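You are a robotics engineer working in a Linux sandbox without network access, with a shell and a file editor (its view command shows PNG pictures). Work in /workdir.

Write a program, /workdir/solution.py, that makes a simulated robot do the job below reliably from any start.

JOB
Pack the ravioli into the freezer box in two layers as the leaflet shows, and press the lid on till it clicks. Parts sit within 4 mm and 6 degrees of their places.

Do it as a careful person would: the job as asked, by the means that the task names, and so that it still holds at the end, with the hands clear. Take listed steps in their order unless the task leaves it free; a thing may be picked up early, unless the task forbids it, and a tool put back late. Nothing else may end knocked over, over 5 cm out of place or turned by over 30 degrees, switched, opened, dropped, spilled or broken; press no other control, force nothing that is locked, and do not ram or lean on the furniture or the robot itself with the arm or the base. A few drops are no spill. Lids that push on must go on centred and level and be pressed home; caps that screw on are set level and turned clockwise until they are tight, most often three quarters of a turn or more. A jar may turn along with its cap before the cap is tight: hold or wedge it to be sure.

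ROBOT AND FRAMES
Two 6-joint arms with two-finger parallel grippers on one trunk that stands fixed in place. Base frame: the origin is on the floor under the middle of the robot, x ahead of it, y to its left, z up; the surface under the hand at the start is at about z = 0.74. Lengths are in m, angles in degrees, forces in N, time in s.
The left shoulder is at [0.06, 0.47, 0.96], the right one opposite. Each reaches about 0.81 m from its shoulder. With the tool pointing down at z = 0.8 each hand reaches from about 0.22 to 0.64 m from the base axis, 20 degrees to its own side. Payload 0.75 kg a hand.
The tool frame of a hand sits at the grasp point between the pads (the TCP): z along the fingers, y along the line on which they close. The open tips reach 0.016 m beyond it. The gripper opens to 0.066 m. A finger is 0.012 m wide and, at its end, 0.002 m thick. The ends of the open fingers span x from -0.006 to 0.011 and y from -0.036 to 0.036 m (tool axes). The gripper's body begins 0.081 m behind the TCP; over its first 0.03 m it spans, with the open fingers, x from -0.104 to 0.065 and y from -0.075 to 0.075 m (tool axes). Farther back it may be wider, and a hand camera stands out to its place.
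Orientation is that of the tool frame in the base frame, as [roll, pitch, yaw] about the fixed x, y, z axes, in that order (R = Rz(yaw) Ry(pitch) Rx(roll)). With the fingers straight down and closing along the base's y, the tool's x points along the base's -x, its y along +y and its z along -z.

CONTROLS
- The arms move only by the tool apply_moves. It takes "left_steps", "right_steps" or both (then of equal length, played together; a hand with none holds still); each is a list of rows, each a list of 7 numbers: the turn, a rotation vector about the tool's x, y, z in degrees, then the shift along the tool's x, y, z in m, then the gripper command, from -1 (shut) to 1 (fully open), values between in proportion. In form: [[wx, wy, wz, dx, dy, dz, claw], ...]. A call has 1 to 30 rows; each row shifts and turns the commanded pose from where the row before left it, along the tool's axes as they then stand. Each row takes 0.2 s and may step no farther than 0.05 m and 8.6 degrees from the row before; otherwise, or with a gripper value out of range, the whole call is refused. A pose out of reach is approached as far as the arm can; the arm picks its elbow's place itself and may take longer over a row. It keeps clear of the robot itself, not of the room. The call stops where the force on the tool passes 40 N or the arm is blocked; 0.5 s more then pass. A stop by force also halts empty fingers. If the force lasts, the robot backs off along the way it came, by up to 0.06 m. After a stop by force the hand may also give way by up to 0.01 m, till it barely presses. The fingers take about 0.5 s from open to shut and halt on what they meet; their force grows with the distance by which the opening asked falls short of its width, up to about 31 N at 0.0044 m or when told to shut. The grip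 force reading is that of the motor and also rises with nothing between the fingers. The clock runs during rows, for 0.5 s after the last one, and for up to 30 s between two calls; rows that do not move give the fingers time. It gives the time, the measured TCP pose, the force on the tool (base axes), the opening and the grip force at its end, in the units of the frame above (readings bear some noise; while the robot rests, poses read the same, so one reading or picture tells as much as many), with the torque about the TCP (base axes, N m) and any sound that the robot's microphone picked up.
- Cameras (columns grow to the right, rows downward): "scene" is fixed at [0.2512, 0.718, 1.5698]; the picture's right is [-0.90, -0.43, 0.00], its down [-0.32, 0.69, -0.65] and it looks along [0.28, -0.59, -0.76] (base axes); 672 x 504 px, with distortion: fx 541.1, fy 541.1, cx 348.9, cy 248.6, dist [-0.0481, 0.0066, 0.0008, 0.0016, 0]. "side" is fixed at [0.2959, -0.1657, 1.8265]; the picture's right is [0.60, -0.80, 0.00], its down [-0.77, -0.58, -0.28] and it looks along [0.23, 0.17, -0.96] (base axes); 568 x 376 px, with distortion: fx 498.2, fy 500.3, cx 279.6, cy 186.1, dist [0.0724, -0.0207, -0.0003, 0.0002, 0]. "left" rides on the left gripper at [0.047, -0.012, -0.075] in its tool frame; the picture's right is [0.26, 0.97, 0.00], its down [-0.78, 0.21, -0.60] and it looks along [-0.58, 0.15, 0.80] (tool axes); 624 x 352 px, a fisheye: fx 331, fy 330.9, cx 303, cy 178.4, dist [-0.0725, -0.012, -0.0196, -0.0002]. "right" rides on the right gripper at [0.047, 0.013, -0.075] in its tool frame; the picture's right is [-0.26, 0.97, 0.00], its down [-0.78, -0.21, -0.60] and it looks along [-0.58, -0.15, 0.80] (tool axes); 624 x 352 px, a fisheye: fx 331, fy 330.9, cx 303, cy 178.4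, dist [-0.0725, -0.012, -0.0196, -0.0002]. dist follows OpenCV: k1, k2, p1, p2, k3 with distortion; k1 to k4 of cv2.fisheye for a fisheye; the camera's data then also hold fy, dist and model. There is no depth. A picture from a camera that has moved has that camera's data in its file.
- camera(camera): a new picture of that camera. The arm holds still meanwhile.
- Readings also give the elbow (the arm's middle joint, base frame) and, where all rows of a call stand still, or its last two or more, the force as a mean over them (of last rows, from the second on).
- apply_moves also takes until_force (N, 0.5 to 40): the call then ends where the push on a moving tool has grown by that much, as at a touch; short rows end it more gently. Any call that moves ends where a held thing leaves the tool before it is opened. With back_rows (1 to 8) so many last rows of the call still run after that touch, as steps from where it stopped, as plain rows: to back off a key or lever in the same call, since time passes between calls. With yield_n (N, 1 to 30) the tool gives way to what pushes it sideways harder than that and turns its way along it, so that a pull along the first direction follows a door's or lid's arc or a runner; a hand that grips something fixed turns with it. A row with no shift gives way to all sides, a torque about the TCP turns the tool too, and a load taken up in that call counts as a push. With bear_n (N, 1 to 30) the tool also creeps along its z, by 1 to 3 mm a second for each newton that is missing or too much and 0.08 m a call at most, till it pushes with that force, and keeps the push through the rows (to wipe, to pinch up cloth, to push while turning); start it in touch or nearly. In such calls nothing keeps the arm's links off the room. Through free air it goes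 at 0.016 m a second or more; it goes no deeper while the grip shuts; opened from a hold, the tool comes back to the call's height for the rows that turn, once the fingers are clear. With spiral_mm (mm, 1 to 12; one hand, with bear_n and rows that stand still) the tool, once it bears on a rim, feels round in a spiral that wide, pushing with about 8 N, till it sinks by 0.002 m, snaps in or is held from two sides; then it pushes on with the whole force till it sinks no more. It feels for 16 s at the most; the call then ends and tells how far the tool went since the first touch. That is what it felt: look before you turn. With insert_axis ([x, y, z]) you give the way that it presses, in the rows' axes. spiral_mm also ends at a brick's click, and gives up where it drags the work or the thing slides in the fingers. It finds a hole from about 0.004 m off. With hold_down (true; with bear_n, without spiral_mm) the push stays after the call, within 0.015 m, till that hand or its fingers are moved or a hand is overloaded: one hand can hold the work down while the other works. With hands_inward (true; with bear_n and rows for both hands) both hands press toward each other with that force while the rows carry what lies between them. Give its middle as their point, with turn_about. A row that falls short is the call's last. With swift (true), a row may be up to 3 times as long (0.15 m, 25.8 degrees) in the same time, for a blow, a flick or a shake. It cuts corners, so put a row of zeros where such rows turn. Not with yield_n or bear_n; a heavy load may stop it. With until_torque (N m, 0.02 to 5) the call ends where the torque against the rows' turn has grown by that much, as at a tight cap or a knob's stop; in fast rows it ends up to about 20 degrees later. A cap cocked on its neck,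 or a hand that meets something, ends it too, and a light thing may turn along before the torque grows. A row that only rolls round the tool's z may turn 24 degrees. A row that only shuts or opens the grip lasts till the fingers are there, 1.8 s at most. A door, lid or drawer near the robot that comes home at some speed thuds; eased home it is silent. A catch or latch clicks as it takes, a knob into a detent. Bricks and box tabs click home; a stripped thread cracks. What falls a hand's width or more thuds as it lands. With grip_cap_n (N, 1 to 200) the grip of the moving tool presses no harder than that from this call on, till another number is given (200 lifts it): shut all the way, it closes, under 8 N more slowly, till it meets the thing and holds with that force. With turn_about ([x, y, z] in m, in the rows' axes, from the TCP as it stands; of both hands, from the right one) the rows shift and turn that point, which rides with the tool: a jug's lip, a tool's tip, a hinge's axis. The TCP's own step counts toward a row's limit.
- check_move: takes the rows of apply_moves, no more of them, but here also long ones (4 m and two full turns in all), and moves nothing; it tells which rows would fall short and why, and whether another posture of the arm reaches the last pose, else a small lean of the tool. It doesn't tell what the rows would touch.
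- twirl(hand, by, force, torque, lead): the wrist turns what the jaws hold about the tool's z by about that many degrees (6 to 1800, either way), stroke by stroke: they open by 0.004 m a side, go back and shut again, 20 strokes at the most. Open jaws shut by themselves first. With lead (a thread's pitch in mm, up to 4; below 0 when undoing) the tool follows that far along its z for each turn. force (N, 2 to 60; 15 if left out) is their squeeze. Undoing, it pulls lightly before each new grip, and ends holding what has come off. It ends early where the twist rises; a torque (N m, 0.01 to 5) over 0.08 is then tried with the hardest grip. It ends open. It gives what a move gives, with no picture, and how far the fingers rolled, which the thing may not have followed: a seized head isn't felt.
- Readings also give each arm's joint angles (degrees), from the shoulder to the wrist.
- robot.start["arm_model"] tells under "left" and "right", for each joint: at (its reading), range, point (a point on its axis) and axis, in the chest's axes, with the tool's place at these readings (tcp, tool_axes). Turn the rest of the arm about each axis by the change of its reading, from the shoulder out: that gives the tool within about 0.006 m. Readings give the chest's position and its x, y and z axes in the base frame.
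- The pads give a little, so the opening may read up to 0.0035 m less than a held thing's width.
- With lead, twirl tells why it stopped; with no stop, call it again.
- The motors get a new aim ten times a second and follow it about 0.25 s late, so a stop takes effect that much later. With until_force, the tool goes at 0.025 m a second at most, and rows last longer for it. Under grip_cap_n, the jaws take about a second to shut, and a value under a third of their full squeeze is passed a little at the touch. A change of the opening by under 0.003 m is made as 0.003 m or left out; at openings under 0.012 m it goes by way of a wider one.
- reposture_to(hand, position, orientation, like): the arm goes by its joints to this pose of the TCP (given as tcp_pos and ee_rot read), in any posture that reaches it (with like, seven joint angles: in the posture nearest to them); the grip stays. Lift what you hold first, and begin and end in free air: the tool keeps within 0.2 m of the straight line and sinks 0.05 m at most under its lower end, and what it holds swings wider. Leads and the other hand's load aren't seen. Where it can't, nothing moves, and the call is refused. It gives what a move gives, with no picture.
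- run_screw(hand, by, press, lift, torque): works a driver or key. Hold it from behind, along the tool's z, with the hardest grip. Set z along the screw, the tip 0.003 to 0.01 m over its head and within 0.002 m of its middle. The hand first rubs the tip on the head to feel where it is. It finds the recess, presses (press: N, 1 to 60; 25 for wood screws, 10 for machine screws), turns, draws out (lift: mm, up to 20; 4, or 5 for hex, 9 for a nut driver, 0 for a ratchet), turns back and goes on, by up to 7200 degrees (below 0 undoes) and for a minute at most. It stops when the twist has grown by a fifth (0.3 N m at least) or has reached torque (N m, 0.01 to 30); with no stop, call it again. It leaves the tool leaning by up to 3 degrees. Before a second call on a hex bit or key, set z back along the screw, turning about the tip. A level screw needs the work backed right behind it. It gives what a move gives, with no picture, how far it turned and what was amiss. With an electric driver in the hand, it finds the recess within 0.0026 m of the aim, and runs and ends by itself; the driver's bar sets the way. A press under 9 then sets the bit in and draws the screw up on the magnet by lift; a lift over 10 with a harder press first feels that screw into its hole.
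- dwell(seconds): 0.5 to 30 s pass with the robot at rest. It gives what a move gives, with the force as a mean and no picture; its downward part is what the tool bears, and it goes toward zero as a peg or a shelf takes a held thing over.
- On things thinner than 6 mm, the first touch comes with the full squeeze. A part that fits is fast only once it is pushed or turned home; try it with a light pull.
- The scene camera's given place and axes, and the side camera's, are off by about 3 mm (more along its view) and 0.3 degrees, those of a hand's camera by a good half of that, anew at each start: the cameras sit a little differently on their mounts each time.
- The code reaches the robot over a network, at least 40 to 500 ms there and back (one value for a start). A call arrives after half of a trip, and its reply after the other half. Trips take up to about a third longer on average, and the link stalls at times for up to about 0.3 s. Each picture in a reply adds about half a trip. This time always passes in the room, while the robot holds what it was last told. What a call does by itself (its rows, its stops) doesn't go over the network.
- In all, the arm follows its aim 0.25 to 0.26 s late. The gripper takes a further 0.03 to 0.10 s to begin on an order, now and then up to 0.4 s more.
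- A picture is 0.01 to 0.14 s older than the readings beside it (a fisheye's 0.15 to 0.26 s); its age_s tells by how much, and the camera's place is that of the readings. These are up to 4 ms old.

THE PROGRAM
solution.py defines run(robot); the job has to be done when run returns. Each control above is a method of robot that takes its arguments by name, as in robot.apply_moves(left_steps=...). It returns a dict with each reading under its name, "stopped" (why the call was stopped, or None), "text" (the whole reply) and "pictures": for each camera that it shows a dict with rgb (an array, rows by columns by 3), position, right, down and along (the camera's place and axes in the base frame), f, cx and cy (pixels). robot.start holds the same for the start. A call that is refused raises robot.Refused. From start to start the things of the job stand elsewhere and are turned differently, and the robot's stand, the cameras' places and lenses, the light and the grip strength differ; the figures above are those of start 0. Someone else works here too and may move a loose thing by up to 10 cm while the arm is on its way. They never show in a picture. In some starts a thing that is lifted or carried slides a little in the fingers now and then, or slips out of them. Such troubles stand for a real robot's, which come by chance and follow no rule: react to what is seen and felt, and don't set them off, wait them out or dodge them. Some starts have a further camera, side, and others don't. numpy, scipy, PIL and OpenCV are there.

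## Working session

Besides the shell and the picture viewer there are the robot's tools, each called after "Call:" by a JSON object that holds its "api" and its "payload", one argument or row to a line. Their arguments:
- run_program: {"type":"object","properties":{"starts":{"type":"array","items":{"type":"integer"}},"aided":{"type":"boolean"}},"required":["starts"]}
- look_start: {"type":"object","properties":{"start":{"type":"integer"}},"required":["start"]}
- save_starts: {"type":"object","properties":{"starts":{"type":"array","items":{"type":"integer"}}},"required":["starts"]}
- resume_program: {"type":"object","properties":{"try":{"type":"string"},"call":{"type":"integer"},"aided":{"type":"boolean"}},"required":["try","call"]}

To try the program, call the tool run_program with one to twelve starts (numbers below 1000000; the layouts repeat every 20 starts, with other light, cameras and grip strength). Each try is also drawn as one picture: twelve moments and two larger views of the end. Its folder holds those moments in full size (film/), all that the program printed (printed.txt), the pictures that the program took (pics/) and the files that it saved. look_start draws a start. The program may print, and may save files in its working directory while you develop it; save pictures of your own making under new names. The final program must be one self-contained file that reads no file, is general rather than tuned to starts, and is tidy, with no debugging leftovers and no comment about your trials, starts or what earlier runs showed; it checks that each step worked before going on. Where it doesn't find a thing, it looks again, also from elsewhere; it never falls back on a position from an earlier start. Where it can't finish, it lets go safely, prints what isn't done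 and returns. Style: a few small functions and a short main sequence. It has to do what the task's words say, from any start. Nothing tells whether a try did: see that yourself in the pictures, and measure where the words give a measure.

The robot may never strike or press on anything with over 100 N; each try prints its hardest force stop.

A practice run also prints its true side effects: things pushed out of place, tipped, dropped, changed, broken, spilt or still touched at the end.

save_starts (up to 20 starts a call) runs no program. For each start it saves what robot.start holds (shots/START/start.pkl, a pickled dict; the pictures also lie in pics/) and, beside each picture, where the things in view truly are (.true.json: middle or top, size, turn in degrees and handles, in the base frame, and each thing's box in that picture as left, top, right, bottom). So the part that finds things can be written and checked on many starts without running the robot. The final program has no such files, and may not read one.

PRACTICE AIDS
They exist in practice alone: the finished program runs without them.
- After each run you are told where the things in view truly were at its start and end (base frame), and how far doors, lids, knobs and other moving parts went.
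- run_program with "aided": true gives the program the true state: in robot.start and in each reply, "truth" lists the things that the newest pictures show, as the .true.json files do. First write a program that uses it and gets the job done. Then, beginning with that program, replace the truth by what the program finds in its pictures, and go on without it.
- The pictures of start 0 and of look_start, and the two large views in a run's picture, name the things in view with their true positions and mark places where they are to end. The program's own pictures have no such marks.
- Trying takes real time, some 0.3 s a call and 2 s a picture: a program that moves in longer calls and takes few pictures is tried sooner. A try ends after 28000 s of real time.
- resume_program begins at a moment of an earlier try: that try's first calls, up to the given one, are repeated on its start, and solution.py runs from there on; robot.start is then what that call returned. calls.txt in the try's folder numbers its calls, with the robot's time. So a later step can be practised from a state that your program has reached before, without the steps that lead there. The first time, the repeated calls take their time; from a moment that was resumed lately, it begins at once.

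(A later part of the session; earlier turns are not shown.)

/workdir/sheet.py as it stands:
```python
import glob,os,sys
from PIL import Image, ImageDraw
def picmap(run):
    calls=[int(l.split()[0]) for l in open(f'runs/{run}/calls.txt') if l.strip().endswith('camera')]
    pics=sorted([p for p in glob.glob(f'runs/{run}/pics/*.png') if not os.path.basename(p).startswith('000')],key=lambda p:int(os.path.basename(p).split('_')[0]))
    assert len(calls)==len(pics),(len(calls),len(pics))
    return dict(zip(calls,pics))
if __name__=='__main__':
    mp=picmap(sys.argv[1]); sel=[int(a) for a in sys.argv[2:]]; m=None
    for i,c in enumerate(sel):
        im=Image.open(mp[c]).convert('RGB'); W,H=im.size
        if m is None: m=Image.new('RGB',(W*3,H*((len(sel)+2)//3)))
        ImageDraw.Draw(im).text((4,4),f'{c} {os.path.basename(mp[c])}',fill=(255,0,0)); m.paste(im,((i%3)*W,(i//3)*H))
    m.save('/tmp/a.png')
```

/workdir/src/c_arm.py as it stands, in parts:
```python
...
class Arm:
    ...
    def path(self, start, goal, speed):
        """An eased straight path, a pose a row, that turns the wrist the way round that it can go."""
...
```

Call:
{"api": "run_program", "payload": {
  "starts": [231,236,237,238,239,240,241,242,243,244,245,250]
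}}

```text
start 231: the program ran to its end; ended at 1358 s after 686 calls; force stops 0; side effects: none; picture: runs/037_start231/film.png
truly, at the start (base frame, m): freezer box middle [0.485, -0.028, 0.779], turned 178.0 degrees; long divider middle [0.3, -0.05, 0.763], turned -90.0 degrees; short divider middle [0.345, 0.028, 0.763], turned -90.0 degrees; short divider middle [0.345, -0.128, 0.763], turned -90.0 degrees; box shelf middle [0.347, -0.31, 0.765], turned -88.0 degrees; orange raviolo middle [0.271, 0.297, 0.761], turned 91.0 degrees; orange raviolo middle [0.467, 0.271, 0.761], turned 119.0 degrees; orange raviolo middle [0.479, 0.425, 0.749], turned -76.0 degrees; orange raviolo middle [0.55, 0.121, 0.761], turned -29.0 degrees; orange raviolo middle [0.318, 0.213, 0.761], turned -83.0 degrees; orange raviolo middle [0.63, 0.269, 0.749], turned 109.0 degrees; green raviolo middle [0.461, 0.164, 0.761], turned 87.0 degrees; pink raviolo middle [0.292, 0.113, 0.761], turned -4.0 degrees; green raviolo middle [0.55, 0.198, 0.761], turned -51.0 degrees; green raviolo middle [0.388, 0.158, 0.761], turned 13.0 degrees; pink raviolo middle [0.355, 0.379, 0.761], turned 163.0 degrees
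truly, at the end (base frame, m): freezer box middle [0.494, -0.341, 0.779], turned 91.0 degrees; long divider middle [0.494, -0.341, 0.767], turned -89.0 degrees; short divider middle [0.494, -0.372, 0.767], turned -179.0 degrees; short divider middle [0.493, -0.31, 0.767], turned -179.0 degrees; box shelf middle [0.494, -0.341, 0.791], turned -88.0 degrees; orange raviolo middle [0.524, -0.278, 0.765], turned 56.0 degrees; orange raviolo middle [0.463, -0.341, 0.765], turned 144.0 degrees; orange raviolo middle [0.525, -0.342, 0.765], turned -47.0 degrees; orange raviolo middle [0.526, -0.403, 0.765], turned -87.0 degrees; orange raviolo middle [0.46, -0.28, 0.765], turned -69.0 degrees; orange raviolo middle [0.462, -0.404, 0.765], turned 154.0 degrees; green raviolo middle [0.523, -0.279, 0.79], turned 94.0 degrees; pink raviolo middle [0.462, -0.341, 0.79], turned -27.0 degrees; green raviolo middle [0.462, -0.403, 0.79], turned 4.0 degrees; green raviolo middle [0.461, -0.281, 0.79], turned 2.0 degrees; pink raviolo middle [0.524, -0.34, 0.79], turned -163.0 degrees
the box is not where it was
The box is packed and its lid has clicked.

start 236: the program ran to its end; ended at 1525 s after 734 calls; force stops 0; side effects: none; picture: runs/037_start236/film.png
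truly, at the start (base frame, m): freezer box middle [0.48, -0.03, 0.779], turned -105.0 degrees; long divider middle [0.3, 0.0, 0.763], turned -90.0 degrees; short divider middle [0.345, 0.078, 0.763], turned -90.0 degrees; short divider middle [0.345, -0.078, 0.763], turned -90.0 degrees; box shelf middle [0.347, -0.26, 0.765], turned -88.0 degrees; orange raviolo middle [0.428, 0.431, 0.761], turned 75.0 degrees; orange raviolo middle [0.296, 0.244, 0.761], turned 169.0 degrees; orange raviolo middle [0.544, 0.486, 0.749], turned 100.0 degrees; orange raviolo middle [0.55, 0.17, 0.761], turned -29.0 degrees; orange raviolo middle [0.474, 0.324, 0.761], turned -66.0 degrees; orange raviolo middle [0.548, 0.32, 0.761], turned -29.0 degrees; green raviolo middle [0.286, 0.314, 0.761], turned -110.0 degrees; pink raviolo middle [0.396, 0.169, 0.761], turned -26.0 degrees; green raviolo middle [0.55, 0.248, 0.761], turned -51.0 degrees; green raviolo middle [0.473, 0.171, 0.761], turned -17.0 degrees; pink raviolo middle [0.326, 0.408, 0.761], turned 125.0 degrees
truly, at the end (base frame, m): freezer box middle [0.504, -0.316, 0.779], turned -91.0 degrees; long divider middle [0.504, -0.316, 0.767], turned -91.0 degrees; short divider middle [0.504, -0.285, 0.767], turned 179.0 degrees; short divider middle [0.503, -0.347, 0.767], turned 179.0 degrees; box shelf middle [0.504, -0.315, 0.791], turned -91.0 degrees; orange raviolo middle [0.471, -0.315, 0.765], turned 173.0 degrees; orange raviolo middle [0.47, -0.379, 0.765], turned -176.0 degrees; orange raviolo middle [0.535, -0.378, 0.765], turned 22.0 degrees; orange raviolo middle [0.472, -0.253, 0.765], turned -85.0 degrees; orange raviolo middle [0.535, -0.317, 0.765], turned -93.0 degrees; orange raviolo middle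 [0.538, -0.253, 0.765], turned -6.0 degrees; green raviolo middle [0.534, -0.379, 0.79], turned -179.0 degrees; pink raviolo middle [0.534, -0.317, 0.79], turned -51.0 degrees; green raviolo middle [0.535, -0.254, 0.79], turned -63.0 degrees; green raviolo middle [0.47, -0.377, 0.79], turned 60.0 degrees; pink raviolo middle [0.472, -0.316, 0.79], turned -165.0 degrees
the orange raviolo slipped out of the fingers
the green raviolo is off its place
The box is packed and its lid has clicked.

start 237: the program ran to its end; ended at 1242 s after 749 calls; force stops 0; side effects: none; picture: runs/037_start237/film.png
truly, at the start (base frame, m): freezer box middle [0.472, -0.031, 0.779], turned 7.0 degrees; long divider middle [0.3, -0.05, 0.763], turned -90.0 degrees; short divider middle [0.345, 0.028, 0.763], turned -90.0 degrees; short divider middle [0.345, -0.128, 0.763], turned -90.0 degrees; box shelf middle [0.347, -0.31, 0.765], turned -88.0 degrees; orange raviolo middle [0.373, 0.355, 0.761], turned 80.0 degrees; orange raviolo middle [0.352, 0.232, 0.761], turned -67.0 degrees; orange raviolo middle [0.481, 0.381, 0.761], turned -170.0 degrees; orange raviolo middle [0.55, 0.121, 0.761], turned -29.0 degrees; orange raviolo middle [0.434, 0.283, 0.761], turned -154.0 degrees; orange raviolo middle [0.634, 0.399, 0.749], turned 31.0 degrees; green raviolo middle [0.473, 0.195, 0.761], turned -9.0 degrees; pink raviolo middle [0.287, 0.132, 0.761], turned -21.0 degrees; green raviolo middle [0.646, 0.205, 0.749], turned -143.0 degrees; green raviolo middle [0.473, 0.121, 0.761], turned -17.0 degrees; pink raviolo middle [0.279, 0.24, 0.761], turned -66.0 degrees
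truly, at the end (base frame, m): freezer box middle [0.499, -0.345, 0.779], turned 91.0 degrees; long divider middle [0.498, -0.345, 0.767], turned -89.0 degrees; short divider middle [0.498, -0.315, 0.767], turned -179.0 degrees; short divider middle [0.498, -0.377, 0.767], turned -179.0 degrees; box shelf middle [0.498, -0.346, 0.791], turned -89.0 degrees; orange raviolo middle [0.531, -0.407, 0.765], turned 86.0 degrees; orange raviolo middle [0.528, -0.283, 0.765], turned -46.0 degrees; orange raviolo middle [0.464, -0.284, 0.765], turned -34.0 degrees; orange raviolo middle [0.467, -0.407, 0.765], turned 96.0 degrees; green raviolo middle [0.529, -0.406, 0.79], turned -60.0 degrees; pink raviolo middle [0.528, -0.346, 0.79], turned -76.0 degrees; green raviolo middle [0.466, -0.285, 0.79], turned -161.0 degrees; green raviolo middle [0.468, -0.408, 0.79], turned 77.0 degrees; pink raviolo middle [0.467, -0.346, 0.79], turned -72.0 degrees; green raviolo middle [0.526, -0.285, 0.79], turned -7.0 degrees; freezer box lid middle [0.499, -0.345, 0.812], turned 91.0 degrees
the orange raviolo is off its place
The box is packed and its lid has clicked.

start 238: the program ran to its end; ended at 1517 s after 807 calls; force stops 0; side effects: none; picture: runs/037_start238/film.png
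truly, at the start (base frame, m): freezer box middle [0.503, 0.071, 0.779], turned -98.0 degrees; long divider middle [0.35, 0.05, 0.763], turned -90.0 degrees; short divider middle [0.395, 0.128, 0.763], turned -90.0 degrees; short divider middle [0.395, -0.028, 0.763], turned -90.0 degrees; box shelf middle [0.397, -0.21, 0.765], turned -88.0 degrees; orange raviolo middle [0.35, 0.443, 0.761], turned 90.0 degrees; orange raviolo middle [0.484, 0.499, 0.757], turned 106.0 degrees; orange raviolo middle [0.594, 0.542, 0.749], turned 7.0 degrees; orange raviolo middle [0.566, 0.228, 0.761], turned -178.0 degrees; orange raviolo middle [0.301, 0.314, 0.756], turned 78.0 degrees; orange raviolo middle [0.673, 0.506, 0.749], turned -163.0 degrees; green raviolo middle [0.521, 0.314, 0.761], turned 112.0 degrees; pink raviolo middle [0.494, 0.22, 0.761], turned -166.0 degrees; green raviolo middle [0.62, 0.309, 0.761], turned 126.0 degrees; green raviolo middle [0.346, 0.201, 0.761], turned -1.0 degrees; pink raviolo middle [0.418, 0.478, 0.761], turned -5.0 degrees
truly, at the end (base frame, m): freezer box middle [0.576, -0.246, 0.779], turned -88.0 degrees; long divider middle [0.575, -0.247, 0.767], turned -88.0 degrees; short divider middle [0.574, -0.215, 0.767], turned -178.0 degrees; short divider middle [0.577, -0.277, 0.767], turned -178.0 degrees; box shelf middle [0.576, -0.246, 0.791], turned 92.0 degrees; orange raviolo middle [0.607, -0.181, 0.765], turned 38.0 degrees; orange raviolo middle [0.607, -0.244, 0.765], turned 12.0 degrees; orange raviolo middle [0.535, -0.186, 0.765], turned -22.0 degrees; orange raviolo middle [0.608, -0.308, 0.765], turned 119.0 degrees; orange raviolo middle [0.543, -0.31, 0.765], turned -107.0 degrees; orange raviolo middle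 [0.54, -0.248, 0.765], turned -123.0 degrees; green raviolo middle [0.61, -0.305, 0.79], turned 38.0 degrees; pink raviolo middle [0.544, -0.248, 0.79], turned -96.0 degrees; green raviolo middle [0.603, -0.183, 0.79], turned 25.0 degrees; green raviolo middle [0.547, -0.308, 0.79], turned 174.0 degrees; pink raviolo middle [0.607, -0.244, 0.79], turned -162.0 degrees
the short divider does not go down
the orange raviolo was not gripped
the orange raviolo is not where it was
the orange raviolo is off its place
the shelf does not go down
the pink raviolo is off its place
the green raviolo is off its place
The box is packed and its lid has clicked.

start 239: the program ran to its end; ended at 1343 s after 714 calls; force stops 0; side effects: none; picture: runs/037_start239/film.png
truly, at the start (base frame, m): freezer box middle [0.535, 0.003, 0.779], turned -168.0 degrees; long divider middle [0.35, 0.0, 0.763], turned -90.0 degrees; short divider middle [0.395, 0.078, 0.763], turned -90.0 degrees; short divider middle [0.395, -0.078, 0.763], turned -90.0 degrees; box shelf middle [0.397, -0.26, 0.765], turned -88.0 degrees; orange raviolo middle [0.354, 0.371, 0.761], turned 157.0 degrees; orange raviolo middle [0.481, 0.247, 0.761], turned 108.0 degrees; orange raviolo middle [0.673, 0.35, 0.749], turned -10.0 degrees; orange raviolo middle [0.607, 0.141, 0.761], turned -62.0 degrees; orange raviolo middle [0.438, 0.447, 0.758], turned -178.0 degrees; orange raviolo middle [0.603, 0.407, 0.761], turned -107.0 degrees; green raviolo middle [0.33, 0.263, 0.761], turned 67.0 degrees; pink raviolo middle [0.446, 0.169, 0.761], turned -26.0 degrees; green raviolo middle [0.665, 0.25, 0.749], turned -99.0 degrees; green raviolo middle [0.529, 0.141, 0.761], turned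 168.0 degrees; pink raviolo middle [0.3, 0.129, 0.756], turned -91.0 degrees
truly, at the end (base frame, m): freezer box middle [0.554, -0.3, 0.779], turned -89.0 degrees; long divider middle [0.554, -0.299, 0.767], turned -89.0 degrees; short divider middle [0.553, -0.269, 0.767], turned -179.0 degrees; short divider middle [0.554, -0.331, 0.767], turned -179.0 degrees; box shelf middle [0.554, -0.299, 0.791], turned -89.0 degrees; orange raviolo middle [0.521, -0.363, 0.765], turned 177.0 degrees; orange raviolo middle [0.52, -0.239, 0.765], turned 122.0 degrees; orange raviolo middle [0.584, -0.237, 0.765], turned -109.0 degrees; orange raviolo middle [0.586, -0.361, 0.765], turned -159.0 degrees; orange raviolo middle [0.585, -0.299, 0.765], turned -143.0 degrees; orange raviolo middle [0.521, -0.3, 0.765], turned -93.0 degrees; green raviolo middle [0.522, -0.361, 0.79], turned 141.0 degrees; green raviolo middle [0.582, -0.237, 0.79], turned -159.0 degrees; green raviolo middle [0.584, -0.361, 0.79], turned 113.0 degrees; pink raviolo middle [0.523, -0.301, 0.79], turned -61.0 degrees; green raviolo middle [0.521, -0.239, 0.79], turned 175.0 degrees
the long divider does not go down
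the orange raviolo is off its place
The box is packed and its lid has clicked.

start 240: the program ran to its end; ended at 1664 s after 791 calls; force stops 0; side effects: none; picture: runs/037_start240/film.png
truly, at the start (base frame, m): freezer box middle [0.575, 0.0, 0.779], turned -90.0 degrees; long divider middle [0.4, 0.0, 0.763], turned -90.0 degrees; short divider middle [0.445, 0.078, 0.763], turned -90.0 degrees; short divider middle [0.445, -0.078, 0.763], turned -90.0 degrees; box shelf middle [0.447, -0.26, 0.765], turned -88.0 degrees; orange raviolo middle [0.489, 0.452, 0.757], turned -160.0 degrees; orange raviolo middle [0.544, 0.244, 0.761], turned 120.0 degrees; orange raviolo middle [0.735, 0.334, 0.749], turned -34.0 degrees; orange raviolo middle [0.629, 0.168, 0.761], turned -177.0 degrees; orange raviolo middle [0.524, 0.355, 0.761], turned -66.0 degrees; orange raviolo middle [0.605, 0.321, 0.761], turned 90.0 degrees; green raviolo middle [0.382, 0.254, 0.761], turned 86.0 degrees; pink raviolo middle [0.516, 0.16, 0.761], turned -31.0 degrees; green raviolo middle [0.65, 0.248, 0.761], turned -51.0 degrees; green raviolo middle [0.388, 0.178, 0.761], turned -20.0 degrees; pink raviolo middle [0.378, 0.366, 0.761], turned 54.0 degrees
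truly, at the end (base frame, m): freezer box middle [0.587, -0.296, 0.779], turned -91.0 degrees; short divider middle [0.587, -0.266, 0.767], turned 179.0 degrees; short divider middle [0.586, -0.327, 0.767], turned 179.0 degrees; box shelf middle [0.586, -0.296, 0.791], turned 89.0 degrees; orange raviolo middle [0.623, -0.236, 0.765], turned -83.0 degrees; orange raviolo middle [0.62, -0.361, 0.765], turned 41.0 degrees; orange raviolo middle [0.557, -0.233, 0.765], turned -17.0 degrees; orange raviolo middle [0.555, -0.36, 0.765], turned -77.0 degrees; orange raviolo middle [0.557, -0.296, 0.765], turned -94.0 degrees; orange raviolo middle [0.62, -0.298, 0.765], turned 58.0 degrees; green raviolo middle [0.617, -0.359, 0.79], turned -9.0 degrees; pink raviolo middle [0.618, -0.298, 0.79], turned -57.0 degrees; green raviolo middle [0.621, -0.236, 0.79], turned -58.0 degrees; green raviolo middle [0.553, -0.359, 0.79], turned 63.0 degrees; pink raviolo middle [0.556, -0.296, 0.79], turned 76.0 degrees; green raviolo middle [0.557, -0.234, 0.79], turned -122.0 degrees
the lid slipped out of the fingers
the lid slipped out of the fingers
the orange raviolo is off its place
the orange raviolo slipped out of the fingers
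the green raviolo is off its place
The box is packed and its lid has clicked.

start 241: the program ran to its end; ended at 1305 s after 784 calls; force stops 0; side effects: none; picture: runs/037_start241/film.png
truly, at the start (base frame, m): freezer box middle [0.526, -0.02, 0.779], turned 21.0 degrees; long divider middle [0.345, 0.003, 0.763], turned -90.0 degrees; short divider middle [0.39, 0.081, 0.763], turned -90.0 degrees; short divider middle [0.389, -0.075, 0.763], turned -90.0 degrees; box shelf middle [0.391, -0.257, 0.765], turned -88.0 degrees; orange raviolo middle [0.51, 0.399, 0.761], turned -1.0 degrees; orange raviolo middle [0.358, 0.395, 0.761], turned -35.0 degrees; orange raviolo middle [0.676, 0.429, 0.749], turned -26.0 degrees; orange raviolo middle [0.579, 0.17, 0.761], turned 118.0 degrees; orange raviolo middle [0.398, 0.263, 0.761], turned 140.0 degrees; orange raviolo middle [0.578, 0.367, 0.761], turned 5.0 degrees; green raviolo middle [0.295, 0.254, 0.756], turned 89.0 degrees; pink raviolo middle [0.469, 0.177, 0.761], turned 28.0 degrees; green raviolo middle [0.596, 0.25, 0.761], turned -51.0 degrees; green raviolo middle [0.331, 0.148, 0.761], turned 110.0 degrees; pink raviolo middle [0.505, 0.274, 0.761], turned -133.0 degrees
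truly, at the end (base frame, m): freezer box middle [0.549, -0.283, 0.779], turned 91.0 degrees; long divider middle [0.548, -0.284, 0.767], turned -89.0 degrees; short divider middle [0.547, -0.253, 0.767], turned -179.0 degrees; short divider middle [0.549, -0.315, 0.767], turned -178.0 degrees; box shelf middle [0.548, -0.283, 0.791], turned -89.0 degrees; orange raviolo middle [0.581, -0.281, 0.765], turned -9.0 degrees; orange raviolo middle [0.519, -0.346, 0.765], turned -6.0 degrees; orange raviolo middle [0.578, -0.22, 0.765], turned -116.0 degrees; orange raviolo middle [0.581, -0.345, 0.765], turned 53.0 degrees; orange raviolo middle [0.515, -0.222, 0.765], turned -170.0 degrees; orange raviolo middle [0.517, -0.285, 0.765], turned 45.0 degrees; green raviolo middle [0.581, -0.343, 0.79], turned -15.0 degrees; pink raviolo middle [0.518, -0.284, 0.79], turned 98.0 degrees; green raviolo middle [0.576, -0.221, 0.79], turned -124.0 degrees; green raviolo middle [0.52, -0.346, 0.79], turned 164.0 degrees; pink raviolo middle [0.579, -0.283, 0.79], turned -168.0 degrees
the orange raviolo is off its place
the pink raviolo is off its place
the green raviolo is off its place
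the green raviolo slipped out of the fingers
The box is packed and its lid has clicked.

start 242: the program ran to its end; ended at 1513 s after 838 calls; force stops 0; side effects: none; picture: runs/037_start242/film.png
truly, at the start (base frame, m): freezer box middle [0.438, -0.049, 0.779], turned 87.0 degrees; long divider middle [0.293, -0.041, 0.763], turned -90.0 degrees; short divider middle [0.338, 0.037, 0.763], turned -90.0 degrees; short divider middle [0.337, -0.119, 0.763], turned -90.0 degrees; box shelf middle [0.338, -0.301, 0.765], turned -88.0 degrees; orange raviolo middle [0.284, 0.29, 0.761], turned -53.0 degrees; orange raviolo middle [0.396, 0.219, 0.761], turned -78.0 degrees; orange raviolo middle [0.498, 0.381, 0.761], turned -103.0 degrees; orange raviolo middle [0.543, 0.128, 0.761], turned -29.0 degrees; orange raviolo middle [0.469, 0.282, 0.761], turned -66.0 degrees; orange raviolo middle [0.543, 0.278, 0.761], turned -29.0 degrees; green raviolo middle [0.388, 0.289, 0.761], turned 13.0 degrees; pink raviolo middle [0.299, 0.147, 0.761], turned 87.0 degrees; green raviolo middle [0.544, 0.206, 0.761], turned -51.0 degrees; green raviolo middle [0.469, 0.153, 0.761], turned 94.0 degrees; pink raviolo middle [0.343, 0.409, 0.757], turned -31.0 degrees
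truly, at the end (base frame, m): freezer box middle [0.497, -0.334, 0.779], turned 89.0 degrees; long divider middle [0.497, -0.334, 0.767], turned -91.0 degrees; short divider middle [0.497, -0.303, 0.767], turned 179.0 degrees; short divider middle [0.496, -0.365, 0.767], turned 179.0 degrees; box shelf middle [0.497, -0.334, 0.791], turned -91.0 degrees; orange raviolo middle [0.463, -0.396, 0.765], turned -15.0 degrees; orange raviolo middle [0.466, -0.271, 0.765], turned -89.0 degrees; orange raviolo middle [0.528, -0.398, 0.765], turned -73.0 degrees; orange raviolo middle [0.528, -0.334, 0.765], turned -90.0 degrees; orange raviolo middle [0.464, -0.333, 0.765], turned -3.0 degrees; green raviolo middle [0.529, -0.272, 0.79], turned 25.0 degrees; pink raviolo middle [0.527, -0.334, 0.79], turned 42.0 degrees; green raviolo middle [0.467, -0.272, 0.79], turned -73.0 degrees; green raviolo middle [0.463, -0.395, 0.79], turned 171.0 degrees; pink raviolo middle [0.465, -0.334, 0.79], turned 48.0 degrees; green raviolo middle [0.525, -0.396, 0.79], turned -106.0 degrees
the long divider slipped out of the fingers
something holds the right hand up
the orange raviolo is off its place
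the pink raviolo is off its place
the green raviolo is off its place
the green raviolo is off its place
The box is packed and its lid has clicked.

start 243: the program ran to its end; ended at 1296 s after 696 calls; force stops 0; side effects: none; picture: runs/037_start243/film.png
truly, at the start (base frame, m): freezer box middle [0.526, -0.173, 0.779], turned 63.0 degrees; long divider middle [0.35, -0.15, 0.763], turned -90.0 degrees; short divider middle [0.395, -0.072, 0.763], turned -90.0 degrees; short divider middle [0.395, -0.228, 0.763], turned -90.0 degrees; box shelf middle [0.397, -0.41, 0.765], turned -88.0 degrees; orange raviolo middle [0.364, 0.3, 0.757], turned 172.0 degrees; orange raviolo middle [0.303, -0.03, 0.757], turned 105.0 degrees; orange raviolo middle [0.527, 0.274, 0.761], turned -10.0 degrees; orange raviolo middle [0.559, 0.018, 0.761], turned 84.0 degrees; orange raviolo middle [0.445, 0.305, 0.756], turned -118.0 degrees; orange raviolo middle [0.66, 0.214, 0.749], turned -173.0 degrees; green raviolo middle [0.319, 0.188, 0.761], turned 17.0 degrees; pink raviolo middle [0.446, 0.019, 0.761], turned -26.0 degrees; green raviolo middle [0.616, 0.086, 0.761], turned -109.0 degrees; green raviolo middle [0.348, 0.057, 0.761], turned -13.0 degrees; pink raviolo middle [0.447, 0.184, 0.761], turned -178.0 degrees
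truly, at the end (base frame, m): freezer box middle [0.531, -0.451, 0.779], turned 88.0 degrees; long divider middle [0.531, -0.451, 0.767], turned -92.0 degrees; short divider middle [0.533, -0.42, 0.767], turned 177.0 degrees; short divider middle [0.53, -0.482, 0.767], turned -3.0 degrees; box shelf middle [0.531, -0.451, 0.791], turned -92.0 degrees; orange raviolo middle [0.496, -0.512, 0.765], turned -75.0 degrees; orange raviolo middle [0.562, -0.453, 0.765], turned 48.0 degrees; orange raviolo middle [0.5, -0.45, 0.765], turned 63.0 degrees; orange raviolo middle [0.502, -0.388, 0.765], turned 70.0 degrees; orange raviolo middle [0.56, -0.517, 0.765], turned -81.0 degrees; orange raviolo middle [0.566, -0.391, 0.765], turned -176.0 degrees; green raviolo middle [0.497, -0.511, 0.79], turned 32.0 degrees; green raviolo middle [0.565, -0.391, 0.79], turned -120.0 degrees; green raviolo middle [0.504, -0.389, 0.79], turned -56.0 degrees; pink raviolo middle [0.562, -0.453, 0.79], turned -146.0 degrees; green raviolo middle [0.559, -0.514, 0.79], turned -159.0 degrees
the green raviolo is off its place
The box is packed and its lid has clicked.

start 244: the program ran to its end; ended at 1523 s after 782 calls; force stops 0; side effects: none; picture: runs/037_start244/film.png
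truly, at the start (base frame, m): freezer box middle [0.525, -0.05, 0.779], turned -90.0 degrees; long divider middle [0.35, -0.05, 0.763], turned -90.0 degrees; short divider middle [0.395, 0.028, 0.763], turned -90.0 degrees; short divider middle [0.395, -0.128, 0.763], turned -90.0 degrees; box shelf middle [0.355, -0.302, 0.765], turned -96.0 degrees; orange raviolo middle [0.366, 0.396, 0.758], turned -66.0 degrees; orange raviolo middle [0.352, 0.224, 0.761], turned -7.0 degrees; orange raviolo middle [0.536, 0.384, 0.761], turned 26.0 degrees; orange raviolo middle [0.6, 0.12, 0.761], turned -29.0 degrees; orange raviolo middle [0.369, 0.292, 0.761], turned 82.0 degrees; orange raviolo middle [0.627, 0.355, 0.761], turned 79.0 degrees; green raviolo middle [0.513, 0.267, 0.761], turned -178.0 degrees; pink raviolo middle [0.382, 0.149, 0.761], turned 136.0 degrees; green raviolo middle [0.6, 0.198, 0.761], turned -51.0 degrees; green raviolo middle [0.483, 0.105, 0.761], turned 59.0 degrees; pink raviolo middle [0.442, 0.264, 0.761], turned 60.0 degrees
truly, at the end (base frame, m): freezer box middle [0.533, -0.346, 0.779], turned -89.0 degrees; long divider middle [0.533, -0.346, 0.767], turned -89.0 degrees; short divider middle [0.533, -0.315, 0.767], turned -179.0 degrees; short divider middle [0.534, -0.377, 0.767], turned -179.0 degrees; box shelf middle [0.533, -0.346, 0.791], turned -89.0 degrees; orange raviolo middle [0.502, -0.41, 0.765], turned 58.0 degrees; orange raviolo middle [0.565, -0.283, 0.765], turned 111.0 degrees; orange raviolo middle [0.566, -0.345, 0.765], turned -84.0 degrees; orange raviolo middle [0.502, -0.284, 0.765], turned 151.0 degrees; orange raviolo middle [0.502, -0.346, 0.765], turned 106.0 degrees; green raviolo middle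 [0.566, -0.284, 0.79], turned -178.0 degrees; pink raviolo middle [0.564, -0.345, 0.79], turned 146.0 degrees; green raviolo middle [0.502, -0.287, 0.79], turned -62.0 degrees; green raviolo middle [0.565, -0.406, 0.79], turned 20.0 degrees; pink raviolo middle [0.503, -0.347, 0.79], turned 119.0 degrees; green raviolo middle [0.503, -0.408, 0.79], turned 135.0 degrees
the orange raviolo slipped out of the fingers
the pink raviolo slipped out of the fingers
the green raviolo slipped out of the fingers
the green raviolo is off its place
The box is packed and its lid has clicked.

start 245: the program ran to its end; ended at 1558 s after 862 calls; force stops 0; side effects: none; picture: runs/037_start245/film.png
truly, at the start (base frame, m): freezer box middle [0.459, -0.087, 0.779], turned 78.0 degrees; long divider middle [0.3, -0.05, 0.763], turned -90.0 degrees; short divider middle [0.345, 0.028, 0.763], turned -90.0 degrees; short divider middle [0.345, -0.128, 0.763], turned -90.0 degrees; box shelf middle [0.347, -0.31, 0.765], turned -88.0 degrees; orange raviolo middle [0.283, 0.308, 0.761], turned 160.0 degrees; orange raviolo middle [0.392, 0.311, 0.761], turned 13.0 degrees; orange raviolo middle [0.56, 0.423, 0.749], turned 121.0 degrees; orange raviolo middle [0.557, 0.093, 0.761], turned 72.0 degrees; orange raviolo middle [0.474, 0.274, 0.761], turned -66.0 degrees; orange raviolo middle [0.632, 0.221, 0.749], turned 7.0 degrees; green raviolo middle [0.315, 0.22, 0.761], turned -134.0 degrees; pink raviolo middle [0.396, 0.119, 0.761], turned -26.0 degrees; green raviolo middle [0.55, 0.198, 0.761], turned -51.0 degrees; green raviolo middle [0.285, 0.104, 0.761], turned -23.0 degrees; pink raviolo middle [0.462, 0.385, 0.761], turned 143.0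 degrees
truly, at the end (base frame, m): freezer box middle [0.493, -0.35, 0.779], turned 90.0 degrees; long divider middle [0.492, -0.35, 0.767], turned -90.0 degrees; short divider middle [0.492, -0.319, 0.767], turned 180.0 degrees; short divider middle [0.492, -0.381, 0.767], turned 180.0 degrees; box shelf middle [0.491, -0.35, 0.791], turned -90.0 degrees; orange raviolo middle [0.459, -0.414, 0.765], turned -123.0 degrees; orange raviolo middle [0.46, -0.351, 0.765], turned 57.0 degrees; orange raviolo middle [0.522, -0.411, 0.765], turned 141.0 degrees; orange raviolo middle [0.461, -0.287, 0.765], turned 43.0 degrees; orange raviolo middle [0.523, -0.351, 0.765], turned -101.0 degrees; orange raviolo middle [0.524, -0.288, 0.765], turned 32.0 degrees; green raviolo middle [0.461, -0.411, 0.79], turned -20.0 degrees; pink raviolo middle [0.46, -0.351, 0.79], turned 20.0 degrees; green raviolo middle [0.521, -0.289, 0.79], turned -57.0 degrees; green raviolo middle [0.524, -0.41, 0.79], turned -78.0 degrees; pink raviolo middle [0.523, -0.35, 0.79], turned -168.0 degrees
the orange raviolo slipped out of the fingers
the orange raviolo is off its place
something holds the right hand up
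something holds the right hand up
something holds the right hand up
something holds the right hand up
the orange raviolo is not where it was
the pink raviolo is off its place
the green raviolo slipped out of the fingers
the green raviolo slipped out of the fingers
The box is packed and its lid has clicked.

start 250: the program ran to its end; ended at 1447 s after 781 calls; force stops 0; side effects: none; picture: runs/037_start250/film.png
truly, at the start (base frame, m): freezer box middle [0.544, 0.046, 0.779], turned -94.0 degrees; long divider middle [0.391, 0.063, 0.763], turned -91.0 degrees; short divider middle [0.436, 0.141, 0.763], turned -91.0 degrees; short divider middle [0.435, -0.015, 0.763], turned -91.0 degrees; box shelf middle [0.435, -0.197, 0.765], turned -89.0 degrees; orange raviolo middle [0.371, 0.363, 0.761], turned -103.0 degrees; orange raviolo middle [0.387, 0.434, 0.761], turned -162.0 degrees; orange raviolo middle [0.581, 0.419, 0.761], turned -4.0 degrees; orange raviolo middle [0.642, 0.231, 0.761], turned -30.0 degrees; orange raviolo middle [0.446, 0.29, 0.761], turned -24.0 degrees; orange raviolo middle [0.734, 0.502, 0.749], turned 45.0 degrees; green raviolo middle [0.562, 0.347, 0.761], turned -93.0 degrees; pink raviolo middle [0.379, 0.208, 0.761], turned -77.0 degrees; green raviolo middle [0.643, 0.309, 0.761], turned -51.0 degrees; green raviolo middle [0.566, 0.233, 0.761], turned -18.0 degrees; pink raviolo middle [0.464, 0.487, 0.761], turned -115.0 degrees
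truly, at the end (base frame, m): freezer box middle [0.58, -0.242, 0.779], turned -91.0 degrees; long divider middle [0.579, -0.242, 0.767], turned -91.0 degrees; short divider middle [0.58, -0.211, 0.767], turned 179.0 degrees; short divider middle [0.578, -0.273, 0.767], turned 179.0 degrees; box shelf middle [0.579, -0.241, 0.791], turned 88.0 degrees; orange raviolo middle [0.608, -0.305, 0.765], turned 160.0 degrees; orange raviolo middle [0.547, -0.18, 0.765], turned -172.0 degrees; orange raviolo middle [0.611, -0.242, 0.765], turned -44.0 degrees; orange raviolo middle [0.546, -0.303, 0.765], turned 73.0 degrees; orange raviolo middle [0.611, -0.18, 0.765], turned -35.0 degrees; orange raviolo middle [0.548, -0.24, 0.765], turned 56.0 degrees; green raviolo middle [0.61, -0.181, 0.79], turned -174.0 degrees; pink raviolo middle [0.547, -0.242, 0.79], turned -52.0 degrees; green raviolo middle [0.55, -0.181, 0.79], turned -38.0 degrees; green raviolo middle [0.546, -0.302, 0.79], turned 95.0 degrees; pink raviolo middle [0.608, -0.242, 0.79], turned 89.0 degrees
the orange raviolo is off its place
the orange raviolo is off its place
the shelf does not go down
the green raviolo is off its place
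The box is packed and its lid has clicked.
```

```bash
cd /workdir && cat > end037.txt <<'E'
231:B 494 -341 779 91;L 494 -341 767 -89;S 494 -372 767 -179;S 493 -310 767 -179;H 494 -341 791 -88;o 524 -278 765;o 463 -341 765;o 525 -342 765;o 526 -403 765;o 460 -280 765;o 462 -404 765;g 523 -279 790;p 462 -341 790;g 462 -403 790;g 461 -281 790;p 524 -340 790
236:B 504 -316 779 -91;L 504 -316 767 -91;S 504 -285 767 179;S 503 -347 767 179;H 504 -315 791 -91;o 471 -315 765;o 470 -379 765;o 535 -378 765;o 472 -253 765;o 535 -317 765;o 538 -253 765;g 534 -379 790;p 534 -317 790;g 535 -254 790;g 470 -377 790;p 472 -316 790
237:B 499 -345 779 91;L 498 -345 767 -89;S 498 -315 767 -179;S 498 -377 767 -179;H 498 -346 791 -89;o 531 -407 765;o 528 -283 765;o 464 -284 765;o 467 -407 765;g 529 -406 790;p 528 -346 790;g 466 -285 790;g 468 -408 790;p 467 -346 790;g 526 -285 790;D 499 -345 812 91
238:B 576 -246 779 -88;L 575 -247 767 -88;S 574 -215 767 -178;S 577 -277 767 -178;H 576 -246 791 92;o 607 -181 765;o 607 -244 765;o 535 -186 765;o 608 -308 765;o 543 -310 765;o 540 -248 765;g 610 -305 790;p 544 -248 790;g 603 -183 790;g 547 -308 790;p 607 -244 790
239:B 554 -300 779 -89;L 554 -299 767 -89;S 553 -269 767 -179;S 554 -331 767 -179;H 554 -299 791 -89;o 521 -363 765;o 520 -239 765;o 584 -237 765;o 586 -361 765;o 585 -299 765;o 521 -300 765;g 522 -361 790;g 582 -237 790;g 584 -361 790;p 523 -301 790;g 521 -239 790
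240:B 587 -296 779 -91;S 587 -266 767 179;S 586 -327 767 179;H 586 -296 791 89;o 623 -236 765;o 620 -361 765;o 557 -233 765;o 555 -360 765;o 557 -296 765;o 620 -298 765;g 617 -359 790;p 618 -298 790;g 621 -236 790;g 553 -359 790;p 556 -296 790;g 557 -234 790
241:B 549 -283 779 91;L 548 -284 767 -89;S 547 -253 767 -179;S 549 -315 767 -178;H 548 -283 791 -89;o 581 -281 765;o 519 -346 765;o 578 -220 765;o 581 -345 765;o 515 -222 765;o 517 -285 765;g 581 -343 790;p 518 -284 790;g 576 -221 790;g 520 -346 790;p 579 -283 790
242:B 497 -334 779 89;L 497 -334 767 -91;S 497 -303 767 179;S 496 -365 767 179;H 497 -334 791 -91;o 463 -396 765;o 466 -271 765;o 528 -398 765;o 528 -334 765;o 464 -333 765;g 529 -272 790;p 527 -334 790;g 467 -272 790;g 463 -395 790;p 465 -334 790;g 525 -396 790
243:B 531 -451 779 88;L 531 -451 767 -92;S 533 -420 767 177;S 530 -482 767 -3;H 531 -451 791 -92;o 496 -512 765;o 562 -453 765;o 500 -450 765;o 502 -388 765;o 560 -517 765;o 566 -391 765;g 497 -511 790;g 565 -391 790;g 504 -389 790;p 562 -453 790;g 559 -514 790
244:B 533 -346 779 -89;L 533 -346 767 -89;S 533 -315 767 -179;S 534 -377 767 -179;H 533 -346 791 -89;o 502 -410 765;o 565 -283 765;o 566 -345 765;o 502 -284 765;o 502 -346 765;g 566 -284 790;p 564 -345 790;g 502 -287 790;g 565 -406 790;p 503 -347 790;g 503 -408 790
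245:B 493 -350 779 90;L 492 -350 767 -90;S 492 -319 767 180;S 492 -381 767 180;H 491 -350 791 -90;o 459 -414 765;o 460 -351 765;o 522 -411 765;o 461 -287 765;o 523 -351 765;o 524 -288 765;g 461 -411 790;p 460 -351 790;g 521 -289 790;g 524 -410 790;p 523 -350 790
250:B 580 -242 779 -91;L 579 -242 767 -91;S 580 -211 767 179;S 578 -273 767 179;H 579 -241 791 88;o 608 -305 765;o 547 -180 765;o 611 -242 765;o 546 -303 765;o 611 -180 765;o 548 -240 765;g 610 -181 790;p 547 -242 790;g 550 -181 790;g 546 -302 790;p 608 -242 790
E
python3 chk.py end037.txt; cat runs/037_start238/printed.txt; awk '{printf "%s%s ",$1,($4=="camera"?"c":"")}' runs/037_start238/calls.txt | cut -c600-2600; python3 - <<'E'
from sheet import picmap
import os
mp=picmap('037_start238'); print(' '.join(f"{c}{os.path.basename(p).split('_')[1][0]}" for c,p in mp.items() if 140<c<520))
E
```

```text
231 L0.0 S0.7 S0.3 H0.0 o0.6 o1.2 o2.0 o1.6 o0.6 o1.5 g0.8 p1.1 g2.2 g0.7 p1.2 | worst 2.2 mm, 0.7 deg, dz 0
236 L0.0 S0.5 S0.5 H1.0 o1.1 o1.8 o0.6 o1.2 o1.1 o1.8 g1.2 p1.3 g1.8 g1.8 p1.0 | worst 1.8 mm, 0.0 deg, dz 0
237 L1.0 S1.1 S1.8 H1.4 o1.2 o2.0 o2.0 o1.2 g2.3 p2.7 g1.0 g1.5 p0.9 g3.6 D0.0 | worst 3.6 mm, 0.0 deg, dz 0
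238 L1.4 S0.9 S0.1 H0.0 o2.3 o1.3 o6.9 o2.4 o3.3 o4.1 g1.4 p1.2 g2.1 g0.4 p0.9 | worst 6.9 mm, 0.0 deg, dz 0
239 L1.0 S0.5 S0.5 H1.0 o2.1 o1.0 o1.0 o1.2 o1.1 o1.1 g2.1 g2.4 g2.3 p0.5 g0.8 | worst 2.4 mm, 0.0 deg, dz 0
240 S1.1 S0.5 H1.0 o3.3 o3.2 o1.0 o2.8 o2.1 o1.8 g1.2 p1.5 g1.9 g2.8 p0.6 g0.2 | worst 3.3 mm, 0.0 deg, dz 0
241 L1.4 S1.8 S1.1 H1.0 o1.4 o1.0 o2.0 o1.2 o1.0 o1.4 g0.8 p0.5 g3.1 g1.6 p1.3 | worst 3.1 mm, 1.0 deg, dz 0
242 L0.0 S0.5 S0.5 H0.0 o1.1 o0.5 o1.5 o1.1 o1.1 g1.3 p1.3 g0.2 g1.8 p1.0 g2.1 | worst 2.1 mm, 0.0 deg, dz 0
243 L0.0 S0.9 S0.1 H0.0 o0.9 o1.3 o1.0 o0.8 o3.0 o1.2 g0.7 g0.7 g2.1 p0.9 g1.2 | worst 3.0 mm, 1.0 deg, dz 0
244 L0.0 S0.5 S0.5 H0.0 o1.5 o1.2 o1.1 o2.2 o1.1 g2.9 p0.5 g2.2 g0.8 p1.3 g0.2 | worst 2.9 mm, 0.0 deg, dz 0
245 L1.0 S1.0 S1.0 H2.0 o2.8 o1.4 o3.2 o1.0 o2.2 o1.0 g0.9 p2.1 g3.2 g1.3 p1.2 | worst 3.2 mm, 0.0 deg, dz 0
250 L1.0 S0.7 S1.3 H1.4 o2.6 o2.6 o1.2 o0.6 o2.6 o1.3 g2.7 p1.9 g1.0 g1.5 p3.3 | worst 3.3 mm, 0.7 deg, dz 0
the short divider does not go down
the orange raviolo was not gripped
the orange raviolo is not where it was
the orange raviolo is off its place
the shelf does not go down
the pink raviolo is off its place
the green raviolo is off its place
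The box is packed and its lid has clicked.
6 167c 168 169c 170 171 172 173 174 175c 176 177 178c 179 180c 181 182c 183 184c 185 186 187c 188 189 190 191c 192 193 194 195 196 197 198 199 200 201c 202 203c 204 205 206c 207 208 209 210c 211 212c 213 214 215 216 217 218 219 220 221c 222 223 224 225c 226 227 228c 229c 230 231 232 233c 234 235c 236 237c 238 239c 240 241 242c 243 244 245 246 247c 248 249 250 251 252 253 254 255 256c 257 258c 259 260 261c 262 263 264 265 266c 267 268c 269 270 271 272 273 274 275 276 277 278 279 280 281c 282 283 284c 285 286c 287 288c 289 290c 291 292c 293 294 295c 296 297 298 299 300 301 302c 303 304 305 306 307 308 309 310c 311 312 313c 314 315 316 317 318c 319 320c 321 322 323 324 325 326 327 328 329c 330 331 332 333c 334 335c 336 337c 338 339c 340 341c 342 343 344c 345 346 347 348 349c 350 351 352 353 354 355 356 357 358c 359 360 361c 362 363 364 365 366c 367 368c 369 370 371 372 373 374 375 376 377 378c 379 380 381c 382 383c 384 385c 386 387c 388 389 390c 391 392 393 394 395c 396 397 398 399 400 401 402 403 404c 405 406 407c 408 409 410 411c 412 413c 414 415 416 417 418 419 420c 421 422 423c 424 425c 426 427c 428 429c 430 431c 432 433c 434 435 436c 437 438 439 440 441c 442 443 444 445 446 447 448 449 450c 451 452 453c 454 455 456 457 458 459 460c 461 462 463c 464 465 466 467 468 469 470c 471 472c 473 474c 475 476c 477 478 479 480 481c 482 483c 484 485c 486 487 488 489 490 491 492c 493 494c 495 496c 497 498 499 500 501 502 503 504 505 506 507 508c 509 510 511c 512 513c 514 515c 516 517 518c 519 520 521 522c 523 524 525 526 527 528 529 530 531 532c 533 534 535c 536 537 538 539 540 541c 542 543c 544 545 546 547 548 549 550c 551 552 553 554c 555 556 557c 558c 559 560 561 562c 563 564c 565 566c 567 568 569c 570 571 572 573c 574 575 576 577 578 579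 580 581c 582 583 584c 585 586 587 588c 589 590c 591 592 593 594 595 596 597c 598 599 600c 601 602c 603 604c 605 606c 607 608 609c 610 611 612 613c 614 615 616 617 618 619 620 621c 622 623 624c 625 626 627 628 629 630 631c 632 633c 634 635 63
142l 144l 146l 148l 151l 162r 165l 167l 169l 175r 178l 180l 182l 184l 187l 191l 201r 203r 206r 210r 212r 221r 225r 228r 229r 233l 235l 237l 239l 242l 247l 256r 258r 261r 266r 268r 281r 284l 286l 288l 290l 292l 295l 302l 310r 313r 318r 320r 329r 333l 335l 337l 339l 341l 344l 349l 358r 361r 366r 368r 378r 381l 383l 385l 387l 390l 395l 404r 407r 411r 413r 420r 423l 425l 427l 429l 431l 433l 436l 441l 450r 453r 460r 463r 470r 472r 474r 476r 481r 483r 485r 492r 494r 496r 508r 511l 513l 515l 518l
```

```bash
cd /workdir && python3 sheet.py 037_start238 281 329 378 420 470 472 476 481 483 485 492 494 496 508 && sed -n 470,512p runs/037_start238/calls.txt | awk '{printf "%s:%s%s ",$1,$2,($4=="camera"?"c":"")}'
```

```text
470:867.5c 471:870.5 472:870.9c 473:877.8 474:878.3c 475:879.6 476:880.0c 477:881.6 478:882.5 479:884.0 480:885.6 481:886.1c 482:891.4 483:891.9c 484:897.2 485:897.7c 486:899.2 487:900.9 488:907.6 489:909.3 490:910.3 491:915.2 492:915.7c 493:916.9 494:917.4c 495:922.9 496:923.4c 497:924.7 498:926.4 499:932.9 500:934.4 501:935.3 502:936.2 503:937.1 504:938.5 505:939.9 506:942.4 507:943.7 508:944.1c 509:948.1 510:949.0 511:949.5c 512:952.3 
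```

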